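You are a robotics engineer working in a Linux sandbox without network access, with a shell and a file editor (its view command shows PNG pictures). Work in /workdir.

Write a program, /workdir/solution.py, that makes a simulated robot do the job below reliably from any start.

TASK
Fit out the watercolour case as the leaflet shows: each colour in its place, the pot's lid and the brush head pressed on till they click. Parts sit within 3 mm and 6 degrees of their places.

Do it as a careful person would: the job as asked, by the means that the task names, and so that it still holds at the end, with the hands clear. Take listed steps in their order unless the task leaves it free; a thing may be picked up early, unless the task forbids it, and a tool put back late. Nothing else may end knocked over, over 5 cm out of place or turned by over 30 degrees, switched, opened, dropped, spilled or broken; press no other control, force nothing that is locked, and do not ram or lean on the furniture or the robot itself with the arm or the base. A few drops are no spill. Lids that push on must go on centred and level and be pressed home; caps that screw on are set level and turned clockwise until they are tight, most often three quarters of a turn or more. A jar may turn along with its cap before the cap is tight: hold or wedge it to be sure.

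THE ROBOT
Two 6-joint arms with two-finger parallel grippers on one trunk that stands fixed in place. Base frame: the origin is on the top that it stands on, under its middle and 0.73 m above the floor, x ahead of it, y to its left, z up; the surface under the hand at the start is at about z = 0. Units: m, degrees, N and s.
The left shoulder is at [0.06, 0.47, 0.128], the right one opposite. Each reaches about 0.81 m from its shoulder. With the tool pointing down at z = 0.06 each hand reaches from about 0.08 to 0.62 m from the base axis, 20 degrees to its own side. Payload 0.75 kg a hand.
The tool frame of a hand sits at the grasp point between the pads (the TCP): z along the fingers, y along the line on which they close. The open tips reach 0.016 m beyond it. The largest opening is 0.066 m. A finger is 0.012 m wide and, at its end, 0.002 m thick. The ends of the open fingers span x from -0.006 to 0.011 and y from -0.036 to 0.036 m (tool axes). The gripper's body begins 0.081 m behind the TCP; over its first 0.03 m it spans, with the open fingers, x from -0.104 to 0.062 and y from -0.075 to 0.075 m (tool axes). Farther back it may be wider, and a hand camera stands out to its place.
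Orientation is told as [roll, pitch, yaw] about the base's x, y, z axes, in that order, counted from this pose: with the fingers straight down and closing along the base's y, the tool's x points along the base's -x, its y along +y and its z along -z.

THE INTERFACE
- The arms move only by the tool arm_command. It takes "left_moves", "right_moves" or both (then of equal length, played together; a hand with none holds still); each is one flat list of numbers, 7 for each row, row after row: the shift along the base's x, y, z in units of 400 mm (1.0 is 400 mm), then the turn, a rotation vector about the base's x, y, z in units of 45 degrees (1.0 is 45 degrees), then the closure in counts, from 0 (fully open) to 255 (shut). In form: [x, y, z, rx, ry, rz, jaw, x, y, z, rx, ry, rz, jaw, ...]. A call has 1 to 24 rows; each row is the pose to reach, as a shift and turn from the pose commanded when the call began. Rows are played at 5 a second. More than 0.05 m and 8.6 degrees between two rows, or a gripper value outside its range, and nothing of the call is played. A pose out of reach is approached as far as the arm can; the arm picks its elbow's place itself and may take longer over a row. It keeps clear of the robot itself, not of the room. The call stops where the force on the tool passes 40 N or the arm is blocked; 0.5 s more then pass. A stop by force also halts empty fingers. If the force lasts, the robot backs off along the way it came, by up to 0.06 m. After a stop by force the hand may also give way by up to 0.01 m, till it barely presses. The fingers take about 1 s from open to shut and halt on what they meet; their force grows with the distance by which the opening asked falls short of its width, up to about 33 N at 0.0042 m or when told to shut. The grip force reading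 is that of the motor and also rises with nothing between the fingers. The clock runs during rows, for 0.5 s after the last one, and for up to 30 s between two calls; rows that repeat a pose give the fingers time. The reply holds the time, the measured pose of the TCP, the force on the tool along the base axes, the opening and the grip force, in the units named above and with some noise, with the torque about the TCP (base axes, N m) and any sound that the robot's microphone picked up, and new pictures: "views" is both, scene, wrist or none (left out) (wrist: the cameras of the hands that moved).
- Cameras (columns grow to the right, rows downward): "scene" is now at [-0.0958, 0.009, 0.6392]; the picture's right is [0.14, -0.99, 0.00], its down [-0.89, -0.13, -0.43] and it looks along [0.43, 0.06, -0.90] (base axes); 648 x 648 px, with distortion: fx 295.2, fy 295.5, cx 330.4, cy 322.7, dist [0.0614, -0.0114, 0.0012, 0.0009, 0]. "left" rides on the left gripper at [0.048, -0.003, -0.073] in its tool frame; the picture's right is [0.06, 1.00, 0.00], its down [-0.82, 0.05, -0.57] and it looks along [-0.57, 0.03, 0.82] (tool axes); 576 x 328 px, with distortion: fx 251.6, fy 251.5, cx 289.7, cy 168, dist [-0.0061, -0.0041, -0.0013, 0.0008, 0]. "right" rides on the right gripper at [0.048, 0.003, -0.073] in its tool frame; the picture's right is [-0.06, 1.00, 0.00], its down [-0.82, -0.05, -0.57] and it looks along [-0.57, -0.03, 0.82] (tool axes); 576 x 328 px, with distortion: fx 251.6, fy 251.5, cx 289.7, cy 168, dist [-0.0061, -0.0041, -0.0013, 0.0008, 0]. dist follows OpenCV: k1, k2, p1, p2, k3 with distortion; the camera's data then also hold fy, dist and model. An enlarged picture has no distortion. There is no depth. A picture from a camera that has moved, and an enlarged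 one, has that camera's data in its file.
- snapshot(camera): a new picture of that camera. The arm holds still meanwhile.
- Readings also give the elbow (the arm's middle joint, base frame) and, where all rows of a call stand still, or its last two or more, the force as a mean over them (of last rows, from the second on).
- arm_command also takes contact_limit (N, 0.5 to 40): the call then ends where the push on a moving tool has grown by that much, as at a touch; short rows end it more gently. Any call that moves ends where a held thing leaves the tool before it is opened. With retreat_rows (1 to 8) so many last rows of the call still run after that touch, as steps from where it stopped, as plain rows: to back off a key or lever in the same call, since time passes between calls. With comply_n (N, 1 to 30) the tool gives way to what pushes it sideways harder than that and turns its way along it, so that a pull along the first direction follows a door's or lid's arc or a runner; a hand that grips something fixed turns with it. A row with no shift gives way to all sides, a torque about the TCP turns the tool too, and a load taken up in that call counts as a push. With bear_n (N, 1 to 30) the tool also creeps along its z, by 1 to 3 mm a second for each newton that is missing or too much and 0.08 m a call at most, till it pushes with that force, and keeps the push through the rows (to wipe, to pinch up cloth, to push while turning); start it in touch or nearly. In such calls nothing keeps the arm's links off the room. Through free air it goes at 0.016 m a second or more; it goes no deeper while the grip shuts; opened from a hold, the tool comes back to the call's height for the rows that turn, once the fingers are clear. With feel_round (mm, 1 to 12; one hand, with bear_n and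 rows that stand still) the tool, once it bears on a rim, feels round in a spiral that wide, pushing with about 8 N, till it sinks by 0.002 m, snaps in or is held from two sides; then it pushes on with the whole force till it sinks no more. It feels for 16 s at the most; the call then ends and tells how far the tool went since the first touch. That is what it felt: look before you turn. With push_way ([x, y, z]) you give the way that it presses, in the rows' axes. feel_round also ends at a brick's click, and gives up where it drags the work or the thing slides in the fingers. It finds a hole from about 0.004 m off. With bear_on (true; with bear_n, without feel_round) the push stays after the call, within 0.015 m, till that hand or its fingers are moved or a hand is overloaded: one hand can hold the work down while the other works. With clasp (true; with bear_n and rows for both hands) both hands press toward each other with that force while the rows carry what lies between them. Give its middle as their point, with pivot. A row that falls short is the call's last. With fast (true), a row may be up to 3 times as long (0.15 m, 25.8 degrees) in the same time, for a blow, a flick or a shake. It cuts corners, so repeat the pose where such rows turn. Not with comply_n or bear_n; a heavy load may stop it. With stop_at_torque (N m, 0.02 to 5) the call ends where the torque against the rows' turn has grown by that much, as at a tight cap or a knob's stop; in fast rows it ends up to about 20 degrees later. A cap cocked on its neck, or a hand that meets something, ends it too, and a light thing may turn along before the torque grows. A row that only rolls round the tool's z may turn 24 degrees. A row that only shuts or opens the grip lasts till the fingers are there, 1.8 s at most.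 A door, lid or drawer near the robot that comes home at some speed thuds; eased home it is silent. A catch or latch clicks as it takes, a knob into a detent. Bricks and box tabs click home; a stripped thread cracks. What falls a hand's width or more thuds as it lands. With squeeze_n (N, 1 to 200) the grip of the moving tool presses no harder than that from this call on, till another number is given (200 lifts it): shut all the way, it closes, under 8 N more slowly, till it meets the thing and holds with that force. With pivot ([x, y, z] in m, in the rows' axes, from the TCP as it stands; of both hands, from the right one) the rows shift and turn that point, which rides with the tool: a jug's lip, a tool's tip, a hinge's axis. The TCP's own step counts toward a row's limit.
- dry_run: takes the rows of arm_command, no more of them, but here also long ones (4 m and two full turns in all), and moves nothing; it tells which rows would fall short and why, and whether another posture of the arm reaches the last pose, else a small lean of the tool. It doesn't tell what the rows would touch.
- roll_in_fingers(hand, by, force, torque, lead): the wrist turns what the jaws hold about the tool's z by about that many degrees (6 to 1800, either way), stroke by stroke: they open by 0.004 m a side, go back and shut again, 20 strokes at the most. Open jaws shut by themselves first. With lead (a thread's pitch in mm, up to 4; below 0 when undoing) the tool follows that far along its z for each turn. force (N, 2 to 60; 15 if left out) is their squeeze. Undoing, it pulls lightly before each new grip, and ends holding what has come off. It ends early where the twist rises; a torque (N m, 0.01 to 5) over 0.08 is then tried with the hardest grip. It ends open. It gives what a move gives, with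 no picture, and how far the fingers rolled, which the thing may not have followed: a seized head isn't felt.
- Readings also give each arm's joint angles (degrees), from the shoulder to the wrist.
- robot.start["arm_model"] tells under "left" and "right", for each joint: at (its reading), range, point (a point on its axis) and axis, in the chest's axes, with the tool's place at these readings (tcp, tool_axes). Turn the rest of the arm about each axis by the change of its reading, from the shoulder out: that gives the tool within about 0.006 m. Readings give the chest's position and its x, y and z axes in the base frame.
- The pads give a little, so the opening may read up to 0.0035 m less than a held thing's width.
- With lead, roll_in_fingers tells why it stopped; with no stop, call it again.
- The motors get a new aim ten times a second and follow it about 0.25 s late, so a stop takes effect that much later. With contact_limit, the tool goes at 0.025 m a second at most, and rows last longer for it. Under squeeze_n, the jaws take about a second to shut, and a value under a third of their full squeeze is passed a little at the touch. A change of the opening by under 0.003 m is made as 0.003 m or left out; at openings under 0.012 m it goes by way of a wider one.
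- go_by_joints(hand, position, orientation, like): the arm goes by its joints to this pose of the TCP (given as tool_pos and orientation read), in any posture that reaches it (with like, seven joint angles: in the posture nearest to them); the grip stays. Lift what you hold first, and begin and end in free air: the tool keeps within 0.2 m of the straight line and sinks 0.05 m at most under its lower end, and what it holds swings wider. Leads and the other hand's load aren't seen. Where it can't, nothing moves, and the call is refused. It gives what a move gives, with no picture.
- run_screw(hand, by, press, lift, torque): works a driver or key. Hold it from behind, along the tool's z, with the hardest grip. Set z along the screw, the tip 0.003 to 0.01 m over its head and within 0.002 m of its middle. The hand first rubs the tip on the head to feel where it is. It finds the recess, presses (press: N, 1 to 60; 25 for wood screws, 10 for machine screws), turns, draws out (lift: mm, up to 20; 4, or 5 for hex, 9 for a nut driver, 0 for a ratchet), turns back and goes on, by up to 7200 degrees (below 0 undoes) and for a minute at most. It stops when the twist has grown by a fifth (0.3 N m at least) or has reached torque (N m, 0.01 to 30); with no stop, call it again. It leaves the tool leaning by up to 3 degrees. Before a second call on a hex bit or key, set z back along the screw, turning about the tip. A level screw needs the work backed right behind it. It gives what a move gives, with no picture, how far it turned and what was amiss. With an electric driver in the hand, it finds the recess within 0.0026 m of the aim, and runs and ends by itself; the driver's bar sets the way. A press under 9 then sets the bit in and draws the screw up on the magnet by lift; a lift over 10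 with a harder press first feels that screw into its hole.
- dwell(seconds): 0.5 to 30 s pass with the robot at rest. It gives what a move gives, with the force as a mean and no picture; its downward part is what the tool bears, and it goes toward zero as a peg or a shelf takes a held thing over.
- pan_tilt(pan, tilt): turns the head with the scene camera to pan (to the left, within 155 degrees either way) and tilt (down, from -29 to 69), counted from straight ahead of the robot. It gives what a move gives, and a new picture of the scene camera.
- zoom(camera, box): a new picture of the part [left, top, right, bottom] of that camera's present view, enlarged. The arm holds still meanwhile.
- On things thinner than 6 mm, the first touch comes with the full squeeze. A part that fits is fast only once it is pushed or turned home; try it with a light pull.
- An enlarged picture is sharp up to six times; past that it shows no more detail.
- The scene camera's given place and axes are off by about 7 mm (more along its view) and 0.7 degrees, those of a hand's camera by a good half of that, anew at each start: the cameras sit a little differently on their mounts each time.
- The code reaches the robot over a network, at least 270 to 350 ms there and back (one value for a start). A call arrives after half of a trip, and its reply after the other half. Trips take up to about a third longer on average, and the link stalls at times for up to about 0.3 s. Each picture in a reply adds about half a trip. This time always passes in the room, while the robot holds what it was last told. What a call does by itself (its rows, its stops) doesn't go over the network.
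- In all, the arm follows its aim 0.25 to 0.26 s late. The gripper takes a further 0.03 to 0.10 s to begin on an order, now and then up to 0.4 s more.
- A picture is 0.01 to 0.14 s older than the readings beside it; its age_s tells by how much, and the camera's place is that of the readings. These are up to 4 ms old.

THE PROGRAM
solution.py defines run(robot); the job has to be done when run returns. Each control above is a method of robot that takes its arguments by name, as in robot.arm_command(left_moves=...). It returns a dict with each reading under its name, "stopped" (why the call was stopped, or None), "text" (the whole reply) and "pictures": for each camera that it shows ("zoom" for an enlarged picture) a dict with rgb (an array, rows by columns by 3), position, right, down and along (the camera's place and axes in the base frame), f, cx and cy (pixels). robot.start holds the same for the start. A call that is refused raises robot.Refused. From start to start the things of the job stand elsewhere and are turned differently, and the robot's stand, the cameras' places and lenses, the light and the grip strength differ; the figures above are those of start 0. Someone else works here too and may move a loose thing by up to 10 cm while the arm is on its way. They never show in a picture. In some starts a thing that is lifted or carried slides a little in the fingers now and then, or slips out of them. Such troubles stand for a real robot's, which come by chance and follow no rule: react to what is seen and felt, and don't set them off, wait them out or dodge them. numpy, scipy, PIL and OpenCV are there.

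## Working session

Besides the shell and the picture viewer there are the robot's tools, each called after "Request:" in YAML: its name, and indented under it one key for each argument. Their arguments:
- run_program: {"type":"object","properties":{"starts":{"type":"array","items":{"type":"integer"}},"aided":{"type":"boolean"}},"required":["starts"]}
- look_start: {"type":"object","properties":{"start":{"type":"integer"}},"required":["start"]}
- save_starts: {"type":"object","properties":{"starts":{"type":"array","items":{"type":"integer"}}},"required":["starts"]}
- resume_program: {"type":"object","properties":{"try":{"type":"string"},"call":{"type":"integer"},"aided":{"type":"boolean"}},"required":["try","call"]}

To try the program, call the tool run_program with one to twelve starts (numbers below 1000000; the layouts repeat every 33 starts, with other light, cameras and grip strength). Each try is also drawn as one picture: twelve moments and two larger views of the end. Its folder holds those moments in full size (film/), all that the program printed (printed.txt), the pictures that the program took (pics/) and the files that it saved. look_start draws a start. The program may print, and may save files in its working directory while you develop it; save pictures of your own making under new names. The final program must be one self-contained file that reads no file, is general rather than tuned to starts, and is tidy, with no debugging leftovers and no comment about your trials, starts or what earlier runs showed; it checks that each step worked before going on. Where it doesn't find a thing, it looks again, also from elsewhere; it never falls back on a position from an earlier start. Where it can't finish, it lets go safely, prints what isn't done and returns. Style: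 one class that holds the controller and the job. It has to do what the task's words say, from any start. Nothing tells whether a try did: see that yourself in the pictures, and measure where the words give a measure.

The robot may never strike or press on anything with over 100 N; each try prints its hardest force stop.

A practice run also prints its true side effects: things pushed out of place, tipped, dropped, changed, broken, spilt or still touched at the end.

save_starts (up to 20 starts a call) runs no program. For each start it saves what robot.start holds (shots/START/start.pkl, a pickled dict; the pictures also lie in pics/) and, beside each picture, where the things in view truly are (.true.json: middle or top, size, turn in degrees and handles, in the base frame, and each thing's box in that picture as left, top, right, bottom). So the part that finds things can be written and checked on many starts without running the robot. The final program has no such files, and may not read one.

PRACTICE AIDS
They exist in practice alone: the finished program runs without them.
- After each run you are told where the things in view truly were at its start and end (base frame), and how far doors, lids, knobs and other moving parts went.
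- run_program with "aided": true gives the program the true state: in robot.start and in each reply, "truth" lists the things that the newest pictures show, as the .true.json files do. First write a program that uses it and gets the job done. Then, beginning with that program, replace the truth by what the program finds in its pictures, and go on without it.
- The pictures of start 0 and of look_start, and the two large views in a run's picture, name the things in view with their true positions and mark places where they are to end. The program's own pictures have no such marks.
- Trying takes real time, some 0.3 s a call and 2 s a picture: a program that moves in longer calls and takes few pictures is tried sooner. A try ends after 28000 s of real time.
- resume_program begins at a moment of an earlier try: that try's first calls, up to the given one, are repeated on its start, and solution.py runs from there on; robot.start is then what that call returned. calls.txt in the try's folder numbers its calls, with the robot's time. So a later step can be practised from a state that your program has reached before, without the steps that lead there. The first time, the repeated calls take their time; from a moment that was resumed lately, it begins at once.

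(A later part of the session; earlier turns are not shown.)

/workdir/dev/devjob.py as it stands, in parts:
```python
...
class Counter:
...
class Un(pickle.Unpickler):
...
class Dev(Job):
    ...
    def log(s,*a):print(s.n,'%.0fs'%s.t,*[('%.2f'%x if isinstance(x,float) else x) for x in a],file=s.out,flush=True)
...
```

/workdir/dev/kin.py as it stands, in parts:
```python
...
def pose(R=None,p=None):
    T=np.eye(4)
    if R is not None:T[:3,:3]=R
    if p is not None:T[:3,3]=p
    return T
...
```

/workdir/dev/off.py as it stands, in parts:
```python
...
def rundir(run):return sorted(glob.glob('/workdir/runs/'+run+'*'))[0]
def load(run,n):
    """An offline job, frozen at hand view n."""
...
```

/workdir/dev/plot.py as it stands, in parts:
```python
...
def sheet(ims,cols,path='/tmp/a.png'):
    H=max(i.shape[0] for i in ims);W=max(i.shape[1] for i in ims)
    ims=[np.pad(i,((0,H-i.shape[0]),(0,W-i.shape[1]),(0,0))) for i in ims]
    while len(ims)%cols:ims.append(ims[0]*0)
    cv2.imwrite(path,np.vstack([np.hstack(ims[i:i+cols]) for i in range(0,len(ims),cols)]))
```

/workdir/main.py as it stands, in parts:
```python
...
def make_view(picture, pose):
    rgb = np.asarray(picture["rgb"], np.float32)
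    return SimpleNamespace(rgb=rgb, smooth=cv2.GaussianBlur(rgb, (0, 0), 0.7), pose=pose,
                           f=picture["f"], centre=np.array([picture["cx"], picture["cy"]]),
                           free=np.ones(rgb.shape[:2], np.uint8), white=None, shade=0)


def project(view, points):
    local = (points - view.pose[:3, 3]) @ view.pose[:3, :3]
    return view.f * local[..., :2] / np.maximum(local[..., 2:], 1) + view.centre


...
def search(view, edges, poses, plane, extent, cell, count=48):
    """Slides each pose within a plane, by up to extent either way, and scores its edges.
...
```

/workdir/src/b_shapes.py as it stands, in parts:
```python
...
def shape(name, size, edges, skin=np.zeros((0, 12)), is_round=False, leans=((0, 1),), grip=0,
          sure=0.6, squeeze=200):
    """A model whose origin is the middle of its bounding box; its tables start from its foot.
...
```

View /tmp/a.png

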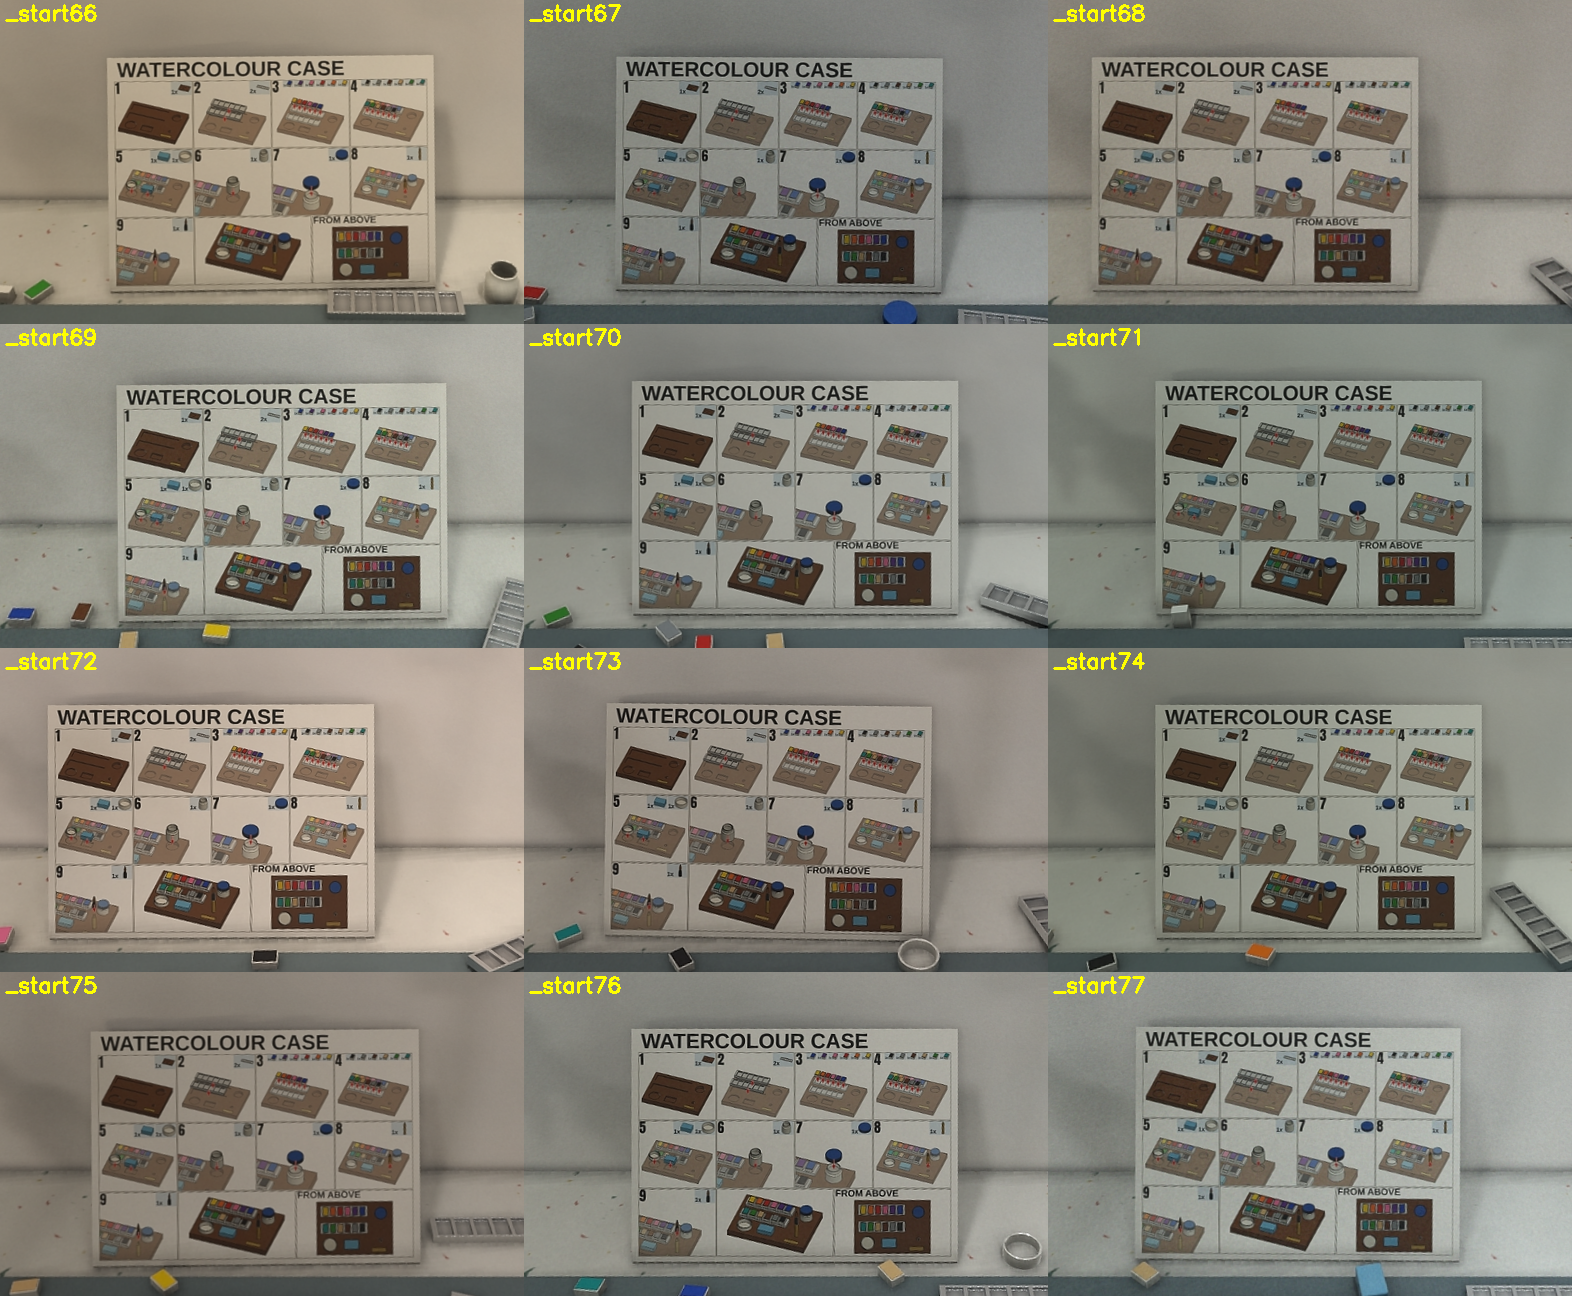

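```bash
cd /workdir; grep -E "^(3[3-9]|4[0-9]|5[0-3]) " runs/034_start42/log.txt | grep -vE "state|grasp" | cut -c1-150 | head -64; echo; grep -E "^(7[01]|9[6-8]|11[3-6]|13[3-9]|14[0-5]) " runs/034_start42/log.txt | grep -vE "state|reg |grasp " | cut -c1-210 | head -50
```

```text
33 371s   reg 0.58 0.58 [ 0.63 -0.02  0.09 -0.11  0.09  0.05]
34 371s CHECK far carrier True 0.74 [-0.4  0.4  0.6 -0.  -0.   0.1]
34 371s == plan near carrier right final 8.71 lean [30. 30.] [ 613. -220.    7.] [362. 117.  39.]
35 383s refind 0.84 [1.6 3.4 0.7 0.3 0.2 0.3]
35 397s took 37.40 38.00
37 405s   reg 0.55 0.55 [-0.39 -0.75 -1.85 -0.1   0.18  0.15]
39 408s   reg 0.52 0.52 [-0.6  -0.92 -1.8  -0.11  0.17  0.01]
39 420s   plunge False 7 h 5.1 [-0.8  1.7 -0.   0.9  0. ] -> [1.1 3.2 4.5] f [-0. -0.  4.]
39 425s   rub 2.20 [ 0.2  0.6  3.2 -0.1 -0.1 -0. ] f [2. 4. 7.]
39 430s   rub 3 [ 0.5 -0.5  3.2 -0.2 -0.1 -0.1] f [-3. -4.  5.]
39 435s   rub 3.80 [ 1.8  0.   2.9  0.2 -0.1 -0.3] f [-2. -4.  5.]
41 435s   reg 0.50 0.50 [-0.39 -0.97 -1.99 -0.12  0.14 -0.03]
41 450s   plunge False 8 h 3.8 [ 0.2 -0.3  0.2  0.4 -0. ] -> [ 0.6 -0.2  3.5] f [-6. -9.  2.]
41 454s   rub 2.20 [ 0.  -0.2  3.4  0.1  0.3 -0. ] f [-4. -4.  4.]
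41 459s   rub 3 [-1.3  0.4  2.3  0.1  0.6 -0.1] f [3. 4. 8.]
41 464s   rub 3.80 [-1.2  0.5  2.2 -0.   0.3 -0.1] f [-1. -1.  5.]
41 469s   rub 4.60 [-1.3  0.7  2.2 -0.1  0.1 -0. ] f [-6. -7.  4.]
43 469s   reg 0.51 0.51 [-0.53 -0.77 -1.91 -0.13  0.14 -0.01]
43 479s   plunge False 5 h 4.1 [-0.5  0.1 -0.1  0.1 -0.1] -> [-0.3  1.2  3.5] f [-0. -1. 10.]
43 484s   rub 2.20 [ 0.3  0.1  3.6 -0.3 -0.7  0.3] f [-3. -5.  5.]
43 489s   rub 3 [ 0.5  0.1  3.4 -0.2 -0.7  0.3] f [-4. -7.  4.]
43 494s   rub 3.80 [-1.2  0.1  2.9 -0.3 -0.2  0.1] f [0. 2. 6.]
43 499s   rub 4.60 [-1.1  0.1  3.  -0.4 -0.5  0.1] f [-1.  0.  4.]
45 499s   reg 0.52 0.52 [-0.31 -0.64 -1.83 -0.14  0.15  0.05]
45 513s   plunge False 8 h 3.6 [-0.3 -1.   0.1 -0.6  0.1] -> [-0.  -0.1  3.5] f [-4. -6.  4.]
45 518s   rub 2.20 [ 0.2  0.3  3.6 -0.1 -0.9  0.3] f [2. 3. 6.]
45 523s   rub 3 [ 0.7  0.9  3.7  0.  -0.5  0.1] f [2. 4. 6.]
45 528s   rub 3.80 [-1.1 -0.3  3.3 -0.2 -0.3  0.1] f [4. 7. 7.]
45 533s   rub 4.60 [-0.8 -0.2  3.4 -0.3 -0.4 -0.1] f [-4. -5.  4.]
47 533s   reg 0.51 0.51 [-0.56 -0.68 -1.61 -0.13  0.13  0.04]
47 542s   plunge False 5 h 2.9 [-0.2 -0.1  0.4 -0.6 -0.1] -> [0.3 0.7 3.9] f [-1. -3.  5.]
47 547s   rub 2.20 [-0.1  0.1  3.8 -0.4 -0.8  0.3] f [1. 3. 8.]
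47 552s   rub 3 [-0.1  0.5  3.8 -0.4 -0.7  0. ] f [0. 3. 8.]
47 557s   rub 3.80 [-0.7 -0.3  3.9 -0.3 -0.6 -0.1] f [-5. -6.  5.]
47 562s   rub 4.60 [ 0.4 -0.1  3.7 -0.3 -0.8  0.2] f [-3. -4.  4.]
49 562s   reg 0.50 0.50 [-0.67 -0.61 -1.73 -0.13  0.14  0.04]
49 576s   plunge False 8 h 4.1 [ 0.5  2.2  0.4 -0.4 -0.2] -> [1.  2.8 4.5] f [ -6. -10.   3.]
49 581s   rub 2.20 [-0.6 -0.   3.5 -0.2 -0.6  0.4] f [-5. -6.  4.]
49 586s   rub 3 [-0.5  0.3  3.7 -0.2 -0.8  0.1] f [-0.  3.  7.]
49 591s   rub 3.80 [-1.  -0.1  3.5 -0.1 -0.5  0.1] f [ 3.  7. 10.]
49 596s   rub 4.60 [-0.8 -0.4  3.4 -0.3 -0.6  0.1] f [-1. -0.  7.]
51 596s   reg 0.52 0.52 [-0.45 -0.23 -1.93 -0.13  0.11  0.02]
51 610s   plunge False 8 h 1.8 [ 0.1 -0.1 -0.  -0.9 -0.1] -> [0.3 0.8 3.9] f [-2. -4.  5.]
51 615s   rub 2.20 [-0.2 -0.1  3.6 -0.4 -0.7  0.2] f [4. 4. 7.]
51 620s   rub 3 [ 0.1 -0.1  3.6 -0.2 -0.6 -0. ] f [3. 5. 7.]
51 625s   rub 3.80 [-0.2  0.2  3.6 -0.1 -0.5 -0.1] f [3. 7. 8.]
51 630s   rub 4.60 [ 0.4  0.3  3.4 -0.2 -0.9 -0.1] f [2. 6. 8.]
53 630s   reg 0.51 0.51 [-0.43  0.16 -1.74 -0.11  0.12  0.03]
53 644s   plunge False 8 h 2.2 [ 0.2 -0.1 -0.2 -0.7 -0.2] -> [0.2 0.7 4.3] f [-5. -7.  3.]
53 649s   rub 2.20 [-0.7 -0.2  3.5 -0.2 -0.6  0.1] f [4. 5. 8.]
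53 654s   rub 3 [-0.7  0.1  3.5 -0.2 -0.5  0.1] f [-0. -0.  5.]
53 658s   rub 3.80 [-0.1  0.1  3.5 -0.1 -0.5 -0.3] f [-3. -1.  6.]
53 663s   rub 4.60 [-0.1 -0.3  3.6 -0.1 -0.6 -0.2] f [-5. -6.  6.]
53 663s TROUBLE the near carrier doesn't go in

70 866s refind 0.44 [  0.1  -1.6  -1.2 -43.8  -8.9  10.4] yellow [1.61 0.63]
70 866s == plan yellow left final 2.59 lean [0. 0.] [507. 205.  19.] [422. 181.  47.]
70 866s == plan yellow left stage 8.00 lean [0. 0.] [423. 181.  47.] [385. 285.  19.]
71 882s refind 0.59 [-2.6  0.3  0.6 -0.  -0.  -0. ] yellow [4.01 0.68]
71 891s took 0.00 20.00
71 891s TROUBLE the fingers closed to 0 mm on the pan
97 1163s CHECK pink True 0.74 [-0.1  0.3 -0.2 -0.3 -0.1  0.3] pink brown 2.73
97 1163s == plan purple left stage 42.49 lean [27. 23.] [424. 183.  49.] [499. 257.  22.]
98 1178s refind 0.42 [0. 0. 0. 0. 0. 0.] grey [0.57 0.  ]
98 1178s TROUBLE the pan is not where it was
113 1370s CHECK blue True 0.86 [-0.2  0.4 -0.3  0.3 -0.7  0.1] blue purple 3.46
113 1370s == plan teal left final 2.19 lean [0. 0.] [446. 332.  19.] [361. 181.  47.]
113 1370s == plan teal left stage 10.17 lean [20. 23.] [361. 182.  48.] [362. 278.  19.]
114 1383s refind 0.60 [  1.4  -2.    1.2 -42.7  -0.2  -0.1] yellow [2.09 0.97]
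114 1383s == plan teal left final 2.27 lean [0. 0.] [446. 332.  19.] [361. 181.  47.]
114 1383s == plan teal left stage 7.13 lean [0. 0.] [362. 180.  50.] [387. 276.  19.]
115 1400s refind 0.39 [0. 0. 0. 0. 0. 0.] yellow [2.09 0.97]
115 1400s TROUBLE the pan is not where it was
136 1588s   plunge False 3 h 4.4 [-0.2 -0.2  0.2 -0.1 -0.1] -> [ 0.3 -0.9  4.7] f [-2.  3.  6.]
136 1593s   rub 2.20 [ 0.9  1.1  1.5  0.4  0.  -0.2] f [1. 0. 3.]
136 1594s   lower -2.50 [ 0.92  1.06  1.55 -0.22] -> [ 1.17  0.12 -0.58  0.17 -0.19  0.21] f [1. 0. 7.]
138 1601s CHECK beige True 0.82 [ 0.2 -0.3  0.1 -0.1 -0.2  0. ] beige brown 2.06
138 1601s == plan brown left final 2.28 lean [0. 0.] [523. 487.  19.] [361. 103.  47.]
138 1601s TROUBLE the fingers can't get at the brown
140 1671s inspect [299.33 505.65  10.38] [('pan', 0.6, array([299.01, 505.75,  10.5 ]), np.float64(0.0))]
140 1671s inspect [298.91 505.82  10.63] [('pan', 0.6, array([299.01, 505.75,  10.5 ]), np.float64(0.0))]
141 1679s inspect [361.92  77.51  49.05] []
143 1692s inspect [368.12  70.83  52.95] []
143 1692s inspect [410.78  75.18  52.12] []
145 1704s inspect [364.98 200.93  51.6 ] []
145 1704s inspect [354.07 179.87  52.05] []
```

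```bash
cd /workdir/dev; cat > t16.py <<'E'
import glob,re,sys,collections
rows=[]
for r in sorted(sum([glob.glob(f'../runs/{p}_*') for p in sys.argv[1:]],[])):
    cur=None
    for l in open(r+'/log.txt'):
        m=re.search(r'== plan (.*) (left|right) (final|stage) (\S+) lean \[ *(\d+)\. +(\d+)\.\]',l)
        if m:cur=dict(run=r[8:],name=m[1],arm=m[2],final=m[3],cost=float(m[4]),lean=int(m[6]),pl=0,rub=0,nh=0,res='',reg=[]);rows.append(cur)
        if not cur or cur['res']:continue
        cur['pl']+=' plunge ' in l;cur['rub']+=' rub ' in l;cur['nh']+='NOT HOME' in l
        if ' reg ' in l:cur['reg'].append(float(l.split()[3]))
        if 'CHECK' in l:cur['res']='ok' if 'True' in l else 'BAD'
        if 'TROUBLE' in l:cur['res']='TROUBLE'
P='yellow orange red pink purple blue teal green beige brown grey black'.split()
G=collections.defaultdict(list)
for c in rows:
    if c['pl']:G['pan' if c['name'] in P else c['name'].split()[-1]].append(c)
for k,v in G.items():
    print(k,len(v),'rubs',sorted(collections.Counter(min(c['rub'],9) for c in v).items()))
    if k!='pan':print('   ',' '.join(f"{c['arm'][0]}{c['lean']}:{c['rub']}{'!'*c['nh']}{'' if c['res']=='ok' else c['res'][:1]}" for c in sorted(v,key=lambda c:c['lean'])))
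    else:print('   ',' '.join(f"{c['arm'][0]}{c['lean']}:{c['rub']}{'' if c['res']=='ok' else c['res'][:1]}" for c in sorted(v,key=lambda c:c['lean']) if c['rub']>3 or c['res']!='ok'))
E
python3 t16.py 030 033 034
```

```text
carrier 51 rubs [(0, 4), (1, 16), (2, 14), (3, 7), (4, 1), (5, 1), (6, 3), (9, 5)]
    l0:2 l0:2 l0:3 l0:5 l0:1 l0:2 l0:6 l0:6 l0:0 l0:2 l0:2 l0:1 l0:2 l0:1 l0:1 l0:1 l0:1 l7:6 l8:3 l8:3 l8:31T l8:19 l8:3 l15:4 r15:10 l15:1 r15:0 l15:0 r15:1 r22:1 r22:2 l23:3 r30:1 l30:2 r30:3 r30:1 r30:1B r30:2 r30:2 r30:2 r30:3 r30:1 r30:0 r30:2 r30:2 r30:31T r30:1 r37:1 r37:1B r37:31T r37:2
pan 285 rubs [(0, 72), (1, 127), (2, 61), (3, 17), (4, 4), (6, 2), (8, 1), (9, 1)]
    l0:6 l0:11 l0:1B l0:6 l0:4 l0:4 l0:4 l7:3B l7:0B l7:4 l7:1B l8:8 l23:3B l45:2B
dish 24 rubs [(0, 12), (1, 5), (2, 5), (4, 1), (5, 1)]
    l0:0 l0:2 l0:0 l0:0 l7:2 l7:1 l7:0 l7:2B l7:1 l7:5!! l15:0 l15:0B l15:0 l15:2 l15:0 l30:0 l30:2 l30:0 r37:1 r37:1 r37:0 r37:1 r37:4!!T l38:0
block 23 rubs [(0, 14), (1, 9)]
    l0:0 l0:1 l0:0 l0:1 l0:0 l0:0 l0:0 l0:1 r7:0 l7:1 r7:0 l8:0 r15:1 r15:0 r15:0 r15:1 r22:1 r22:0 l23:1 l23:0 r30:0 r30:0 r30:1
pot 23 rubs [(0, 14), (1, 6), (2, 2), (3, 1)]
    r15:1 r15:1 r15:0 r15:1 r15:1 r22:0 r22:0 r22:0 r22:2B r22:0 r22:0 r22:0 r22:0 r22:1 r22:0 r23:0 l23:0 r23:2 r23:0 l23:0 r23:0 l23:1! r23:3
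lid 21 rubs [(0, 8), (1, 5), (2, 3), (3, 3), (5, 1), (9, 1)]
    l8:0 r8:2 l8:0 r8:2 l8:1 l15:1 r15:0 r15:0 r15:3 r15:0 l15:2 r15:0 r15:3 l15:0 l15:0 r15:1 r15:5 r22:1 r23:10 r23:3 r23:1
handle 23 rubs [(0, 8), (1, 2), (2, 3), (3, 5), (4, 2), (5, 1), (6, 1), (7, 1)]
    r22:0 r22:0 r22:0 r22:2 r22:0 r22:2 r22:0 r22:4 r22:3B r22:5 r22:1 r22:3 r22:3 r22:3 r22:4 r22:3 r22:0 r22:1 r22:2 r22:7 r22:0 r23:0 r23:6
head 22 rubs [(0, 5), (1, 14), (3, 1), (4, 1), (9, 1)]
    r22:0 r22:1 r22:0 r22:1 r22:0 r22:1 r22:1 r22:1 r22:0 r22:1 r22:1 r22:1 r22:1 r22:1 r22:0 r22:1 r22:3 r22:1 r22:1 r22:11 r23:4 r23:1
```

```bash
cd /workdir/dev; python3 - <<'E'
from off import *
ims=[]
for run,ns in(('034_start42',(39,43,53)),('034_start40',(23,29,35))):
    for n in ns:
        ims.append(cv2.resize(cv2.imread(glob.glob(f'{rundir(run)}/dbg/{n:03d}_*.png')[0]),None,fx=1.3,fy=1.3,interpolation=cv2.INTER_CUBIC))
sheet(ims,2)
E
grep -E "^(1[7-9]|2[0-7]) " ../runs/034_start40/log.txt | cut -c1-130 | head -30; grep -E "^(3[5-9]|4[0-9]|5[0-3]) .*grasp" ../runs/034_start42/log.txt | cut -c1-130
```

```text
17 154s refind 0.75 [ 2.6  2.5 -0.9  0.3  0.1  0.5]
17 167s took 37.50 38.00
18 176s   grasp 0.57 [-0.09 -0.04 -0.67 -0.1   0.16  0.08]
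19 176s   reg 0.45 0.45 [ 0.83  0.98 -0.59 -0.03 -0.04 -0.12]
20 182s   grasp 0.55 [ 0.07 -0.03 -0.23 -0.11  0.05  0.1 ]
21 182s   reg 0.43 0.43 [ 0.77  0.95 -0.4  -0.07 -0.03 -0.09]
21 194s   plunge False 7 h 5.4 [-0.9 -0.2 -0.4  0.5  0. ] -> [-0.8  0.1  4.8] f [-10. -13.   1.]
21 199s   rub 2.20 [-0.8  1.5  4.2  0.3  0.1 -0.1] f [3. 4. 5.]
21 204s   rub 3 [-0.9  1.4  4.2  0.1 -0.  -0.1] f [6. 8. 6.]
21 208s   rub 3.80 [ 0.3 -1.4  2.1 -0.6 -0.2 -0. ] f [-6. -8.  3.]
22 208s   grasp 0.60 [-0.19 -0.05 -0.31 -0.09  0.85  0.04]
23 208s   reg 0.42 0.42 [ 0.81  1.45 -0.39 -0.08 -0.07 -0.04]
23 222s   plunge False 8 h 5.0 [-0.3 -0.7 -1.1 -0.  -0.1] -> [ 0.6 -1.6  2.6] f [0. 0. 2.]
23 227s   rub 2.20 [ 1.4 -1.6  3.1 -0.4 -0.4 -0. ] f [-5. -6.  5.]
23 232s   rub 3 [ 0.7  0.1  2.4  0.   0.2 -0.4] f [1. 0. 4.]
23 237s   rub 3.80 [ 0.2 -1.   2.7 -0.2  0.5 -0.2] f [ -9. -10.   3.]
23 242s   rub 4.60 [ 0.6 -0.1  2.2  0.4  0.3 -0.6] f [ 9. 11.  7.]
24 242s   grasp 0.59 [-0.11 -0.   -0.13 -0.08  0.26 -0.12]
25 242s   reg 0.39 0.39 [ 1.15  1.52 -0.36 -0.08 -0.1   0.01]
25 256s   plunge False 8 h 1.5 [ 0.3  0.5  0.9 -0.1 -0.2] -> [0.8 0.1 2.9] f [-4. -5.  2.]
25 260s   rub 2.20 [ 1.2 -1.2  3.3 -0.   0.3 -0.3] f [-4. -4.  4.]
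25 265s   rub 3 [ 1.2 -0.9  3.5  0.4  0.8 -0.2] f [6. 6. 6.]
25 270s   rub 3.80 [ 0.9 -0.8  3.6  0.5  0.9 -0.4] f [7. 8. 6.]
25 275s   rub 4.60 [ 1.  -0.4  3.5  0.5  0.9 -0.2] f [-4. -8.  3.]
26 275s   grasp 0.59 [ 0.43 -0.04 -0.24  0.04  1.13 -0.09]
27 275s   reg 0.39 0.39 [ 0.87  1.47 -0.39 -0.08 -0.11  0.11]
27 290s   plunge False 8 h 10.8 [1.  1.1 0.1 0.7 0.3] -> [1.4 1.8 6.1] f [-10. -12.   4.]
27 294s   rub 2.20 [-1.2  1.9  4.4  1.   1.2 -0.5] f [1. 0. 5.]
27 299s   rub 3 [-2.2  1.   4.1  0.5  1.  -0.5] f [6. 8. 6.]
27 304s   rub 3.80 [-1.   1.1  3.9  0.4  0.4 -0.5] f [-1. -0.  6.]
36 405s   grasp 0.68 [ 0.37 -0.16 -0.33  0.17 -0.09 -0.15]
38 408s   grasp 0.68 [-0.   -0.02 -0.01  0.06  0.03  0.05]
40 435s   grasp 0.68 [ 0.23  0.01 -0.31  0.01 -0.19  0.01]
42 469s   grasp 0.68 [-0.14  0.01 -0.07 -0.1  -0.03  0.14]
44 499s   grasp 0.66 [ 0.29 -0.01  0.1  -0.2   0.86  0.39]
46 533s   grasp 0.69 [ 0.2   0.   -0.18 -0.06  0.74  0.17]
48 562s   grasp 0.68 [ 0.29 -0.02 -0.04 -0.06  0.22  0.13]
50 596s   grasp 0.66 [ 0.38  0.03 -0.07 -0.16  0.05  0.22]
52 630s   grasp 0.67 [ 0.12 -0.03  0.07  0.02 -0.09 -0.12]
```

View /tmp/a.png

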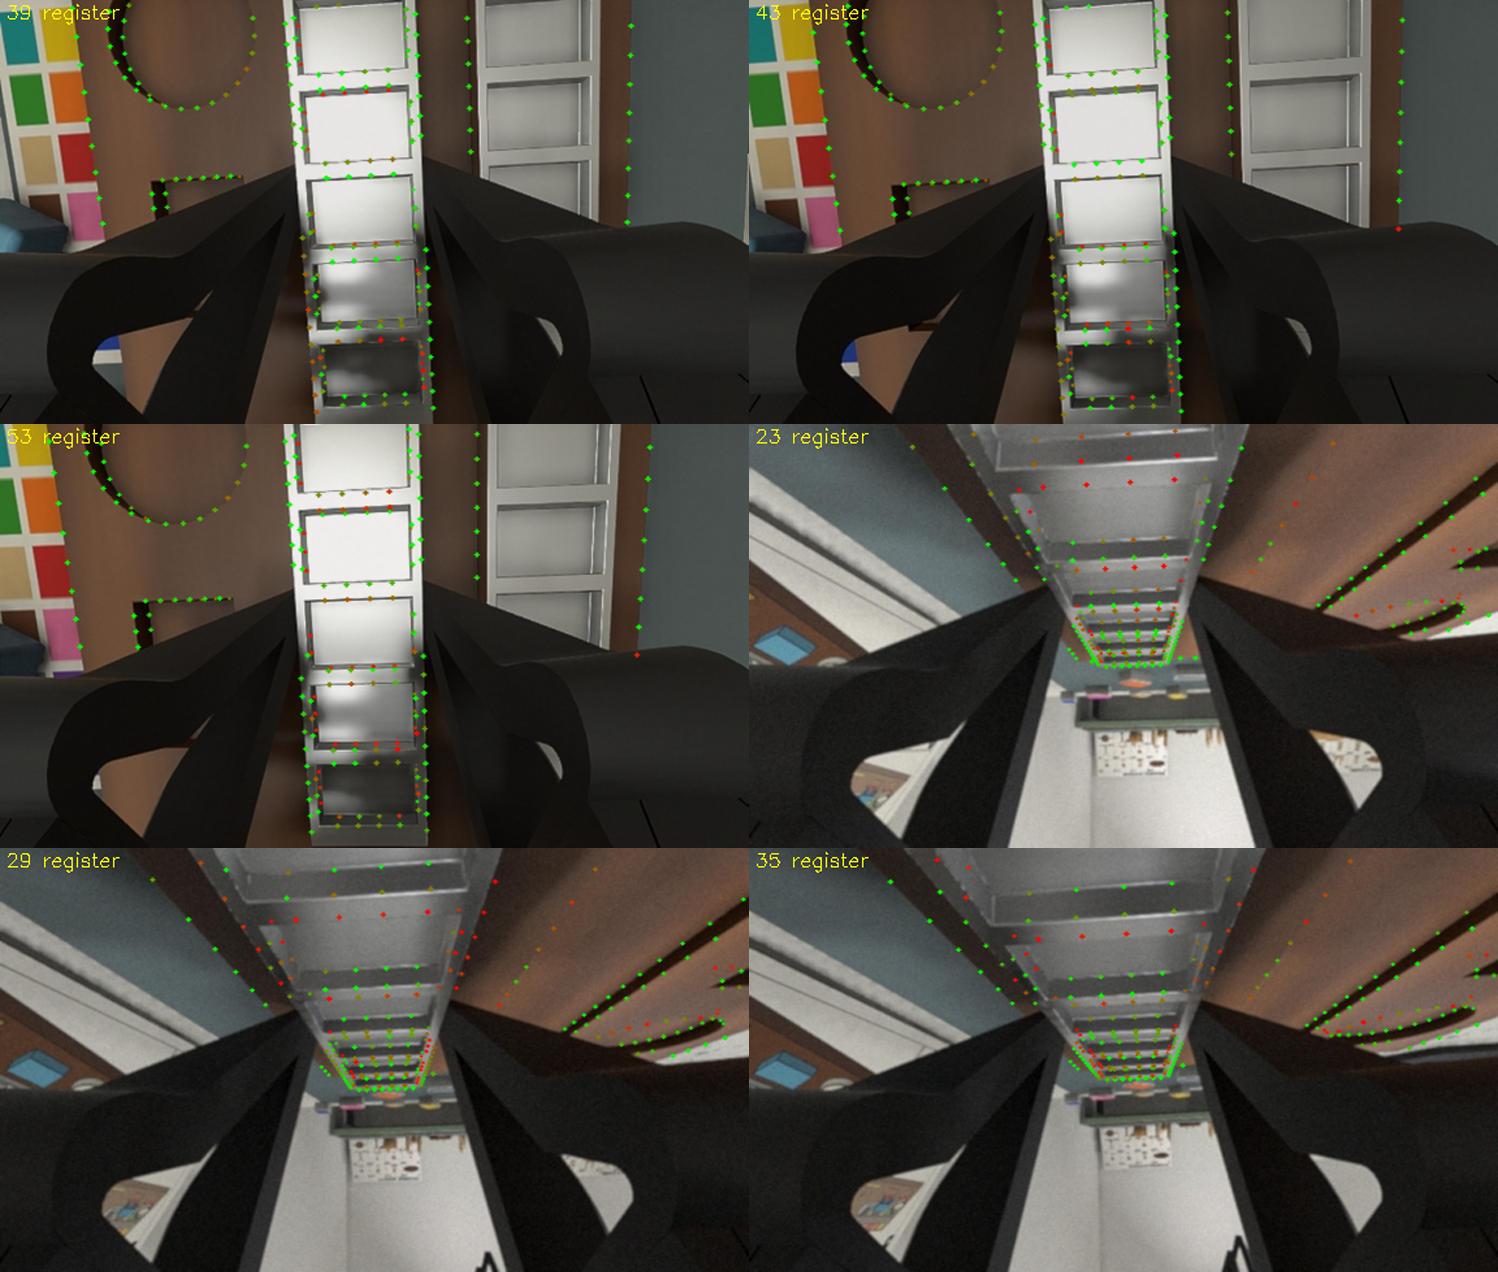

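```bash
cd /workdir; grep -E "survey|inspect" runs/034_start42/log.txt | cut -c1-200 | sed -e 's/np.float64//g; s/array//g' | head -24; cd dev; python3 - <<'E'
from off import *
ims=[]
for n in (70,71,98,114,115,140):
    ims.append(cv2.imread(glob.glob(f'{rundir("034_start42")}/dbg/{n:03d}_*.png')[0]))
sheet(ims,3)
E
```

```text
18 176s inspect [303.06 514.27   7.48] [('pan', 0.67, ([298.92, 504.94,  10.29]), (0.01))]
18 176s inspect [380.1  496.25  16.35] [('pan', 0.8, ([379.91, 495.91,  15.69]), (0.77)), ('pan', 0.67, ([298.92, 504.94,  10.29]), (0.01))]
19 189s inspect [ 486.57 -339.24   20.13] []
20 205s inspect [560.39 124.1    6.98] []
21 211s inspect [560.48 214.79   6.99] []
22 226s inspect [528.07 -83.6   18.67] []
23 242s inspect [251.69 195.3   40.96] []
24 248s inspect [193.02 148.95  17.4 ] []
25 255s inspect [525.3  185.05  17.44] []
25 255s inspect [748.63 332.24   7.04] []
25 255s survey [('stand', 0.56), ('handle', 0.64)] missing ['pan']
55 744s inspect [379.91 495.91  15.69] [('pan', 0.87, ([379.85, 497.28,  14.75]), (0.81))]
57 758s inspect [299.23 505.77  10.37] [('pan', 0.57, ([299.15, 505.48,   9.74]), (0.01))]
57 758s inspect [298.92 504.94  10.29] [('pan', 0.57, ([299.15, 505.48,   9.74]), (0.01))]
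58 765s inspect [411.05  75.29  52.13] []
60 777s inspect [424.25 103.97  48.47] []
60 777s inspect [411.18 127.22  52.1 ] []
62 789s inspect [422.94 182.45  48.74] [('pan', 0.53, ([423.37, 182.57,  48.56]), (0.71))]
62 789s inspect [413.42 181.14  51.86] [('pan', 0.53, ([423.37, 182.57,  48.56]), (0.71))]
62 789s survey [('stand', 0.55), ('handle', 0.66), ('pan', 0.57), ('pan', 0.53)] missing []
72 953s inspect [379.85 497.28  14.75] [('pan', 0.8, ([380.5 , 497.11,  14.28]), (0.82))]
74 965s inspect [299.18 505.85  10.12] [('pan', 0.65, ([298.78, 505.44,  11.01]), (-0.0))]
74 965s inspect [299.15 505.48   9.74] [('pan', 0.65, ([298.78, 505.44,  11.01]), (-0.0))]
76 977s inspect [423.48 182.5   49.36] [('pan', 0.54, ([423.75, 182.61,  49.29]), (0.71))]
```

View /tmp/a.png

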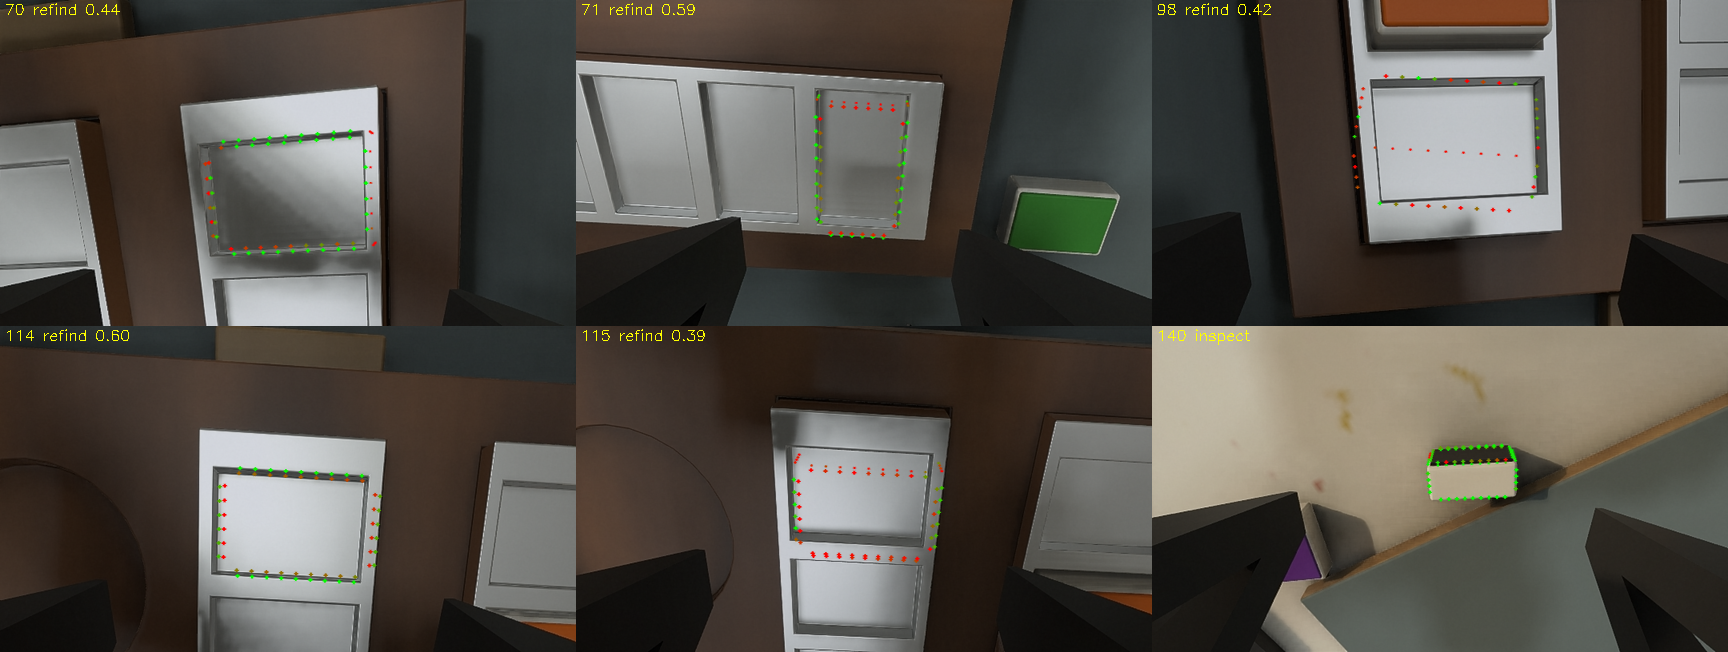

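```bash
cd /workdir/dev; cat st.py; ls ../runs/034_start42/dbg/state* | head -3; python3 - <<'E'
from off import *
r=rundir('034_start42')
f=sorted(glob.glob(r+'/dbg/state*.pk'),key=lambda s:int(s.split('state')[-1][:-3]))[0]
S=Un(open(f,'rb')).load()
for t in S['things'][2:]:print(t.shape.name,t.pose[:3,3].round(),round(float(t.score),2),list(PAINTS)[t.paints.min(0).argmin()] if t.shape is PAN else '')
print('doubts');[print(t.shape.name,t.pose[:3,3].round(),round(float(t.score),2),t.pose[2,2].round(2)) for t in sorted(S['doubts'],key=lambda t:-t.score)[:14]]
E
grep -n zoom ../runs/034_start42/calls.txt | sed -n 18,40p | tr '\n' ' '; ls ../runs/034_start42/pics | grep png | sed -n 20,50p | tr '\n' ' '
```

```text
import sys,glob,re,collections
R=collections.defaultdict(list)
for f in sorted(sum([glob.glob(f'/workdir/runs/{r}*/log.txt') for r in sys.argv[1:]],[])):
    cur=None
    for l in open(f):
        m=re.search(r'== plan (.*?) (left|right) (final|stage)',l)
        if m:cur=[m[1],'']
        if cur is None:continue
        if ' plunge ' in l:cur[1]+='P' if 'True' in l else 'p'
        if '  rub ' in l:cur[1]+='r'
        if ('CHECK' in l or 'TROUBLE' in l) and cur[1]:
            k='pan' if cur[0] in 'yellow orange red pink purple blue teal green beige brown grey black'.split() else cur[0].split()[-1]
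            n=cur[1].lower().count('p');R[k].append((cur[1] if n<3 else '%dx'%n)+('' if 'True' in l else '!' if 'CHECK' in l else '#'));cur[1]=''
for k,v in R.items():print(k,dict(collections.Counter(v).most_common()))
../runs/034_start42/dbg/state100.pk
../runs/034_start42/dbg/state1000.pk
../runs/034_start42/dbg/state1043.pk
stand [ 333. -288.   20.] 0.56 
head [ 252. -288.   41.] 0.94 
handle [ 333. -288.   52.] 0.64 
pot [222.  -4.  36.] 0.94 
lid [ 213. -212.   18.] 0.84 
dish [170. -92.   9.] 0.86 
block [204.  86.  23.] 0.82 
carrier [ 403. -137.   19.] 0.88 
carrier [ 613. -220.    7.] 0.76 
pan [446. 332.  19.] 0.79 teal
pan [253. 346.  19.] 0.79 grey
pan [523. 487.  19.] 0.79 brown
pan [442. 242.  19.] 0.76 green
pan [419. 399.  19.] 0.75 pink
pan [497. 371.  19.] 0.72 beige
pan [229. 442.  19.] 0.72 blue
pan [507. 205.  19.] 0.71 yellow
pan [162. 315.   7.] 0.71 red
pan [380. 496.  16.] 0.8 orange
pan [299. 505.  10.] 0.67 beige
doubts
pan [380. 496.  16.] 0.6 0.8
pan [303. 514.   7.] 0.51 1.0
carrier [221. 115.  19.] 0.48 1.0
pan [ 487. -339.   20.] 0.48 0.68
pan [560. 124.   7.] 0.44 1.0
dish [ 349. -124.   21.] 0.43 1.0
pan [560. 215.   7.] 0.42 1.0
pot [164. -89.  24.] 0.41 1.0
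pan [528. -84.  19.] 0.4 0.84
pan [250. 184.  33.] 0.4 0.79
pan [252. 195.  41.] 0.4 0.83
pan [193. 149.  17.] 0.39 0.75
pan [251. 138.  34.] 0.39 0.78
pan [255.  93.  42.] 0.39 0.72
41:41 107.2 s zoom 43:43 111.4 s zoom 46:46 118.8 s zoom 47:47 119.4 s zoom 48:48 120.0 s zoom 49:49 120.5 s zoom 50:50 121.0 s zoom 51:51 121.6 s zoom 52:52 122.1 s zoom 53:53 122.7 s zoom 54:54 123.3 s zoom 55:55 153.8 s zoom 56:56 154.3 s zoom 57:57 154.9 s zoom 58:58 155.4 s zoom 59:59 156.0 s zoom 60:60 156.5 s zoom 61:61 157.0 s zoom 62:62 157.6 s zoom 63:63 158.1 s zoom 64:64 158.7 s zoom 65:65 159.2 s zoom 66:66 159.8 s zoom 047_zoom.png 051_zoom.png 055_zoom.png 058_zoom.png 062_zoom.png 063_zoom.png 064_zoom.png 065_zoom.png 066_zoom.png 067_zoom.png 068_zoom.png 069_zoom.png 070_zoom.png 071_zoom.png 073_zoom.png 074_zoom.png 075_zoom.png 076_zoom.png 077_zoom.png 078_zoom.png 079_zoom.png 080_zoom.png 081_zoom.png 082_zoom.png 083_zoom.png 087_zoom.png 091_zoom.png 096_zoom.png 1009_zoom.png 1019_zoom.png 1020_zoom.png 
```

```bash
cd /workdir/dev; python3 - <<'E'
from off import *
r=rundir('034_start42')
print([f for f in sorted(os.listdir(r+'/pics')) if f.endswith('png')][:30])
import json
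L=pickle.load(open(r+'/log.pkl','rb'))
ims=[]
for n in range(62,71):
    f=f'{r}/pics/{n:03d}_zoom.json';j=json.load(open(f));im=cv2.imread(f[:-4]+'png')
    if im.shape[0]!=648:continue
    v=make_view(dict(rgb=im,f=j['f'],cx=j['cx'],cy=j['cy']),L['scene']);p=project(v,np.array([219,511,7.]))
    if (p>0).all() and (p<648).all():cv2.circle(im,tuple(p.astype(int).tolist()),40,(0,0,255));ims.append(im)
sheet(ims,2)
E
```

```text
['000_left.png', '000_right.png', '000_scene.png', '004_scene.png', '005_zoom.png', '006_zoom.png', '007_zoom.png', '010_zoom.png', '011_zoom.png', '015_zoom.png', '019_zoom.png', '023_zoom.png', '026_zoom.png', '028_zoom.png', '031_zoom.png', '035_zoom.png', '036_zoom.png', '039_zoom.png', '043_zoom.png', '047_zoom.png', '051_zoom.png', '055_zoom.png', '058_zoom.png', '062_zoom.png', '063_zoom.png', '064_zoom.png', '065_zoom.png', '066_zoom.png', '067_zoom.png', '068_zoom.png']
```

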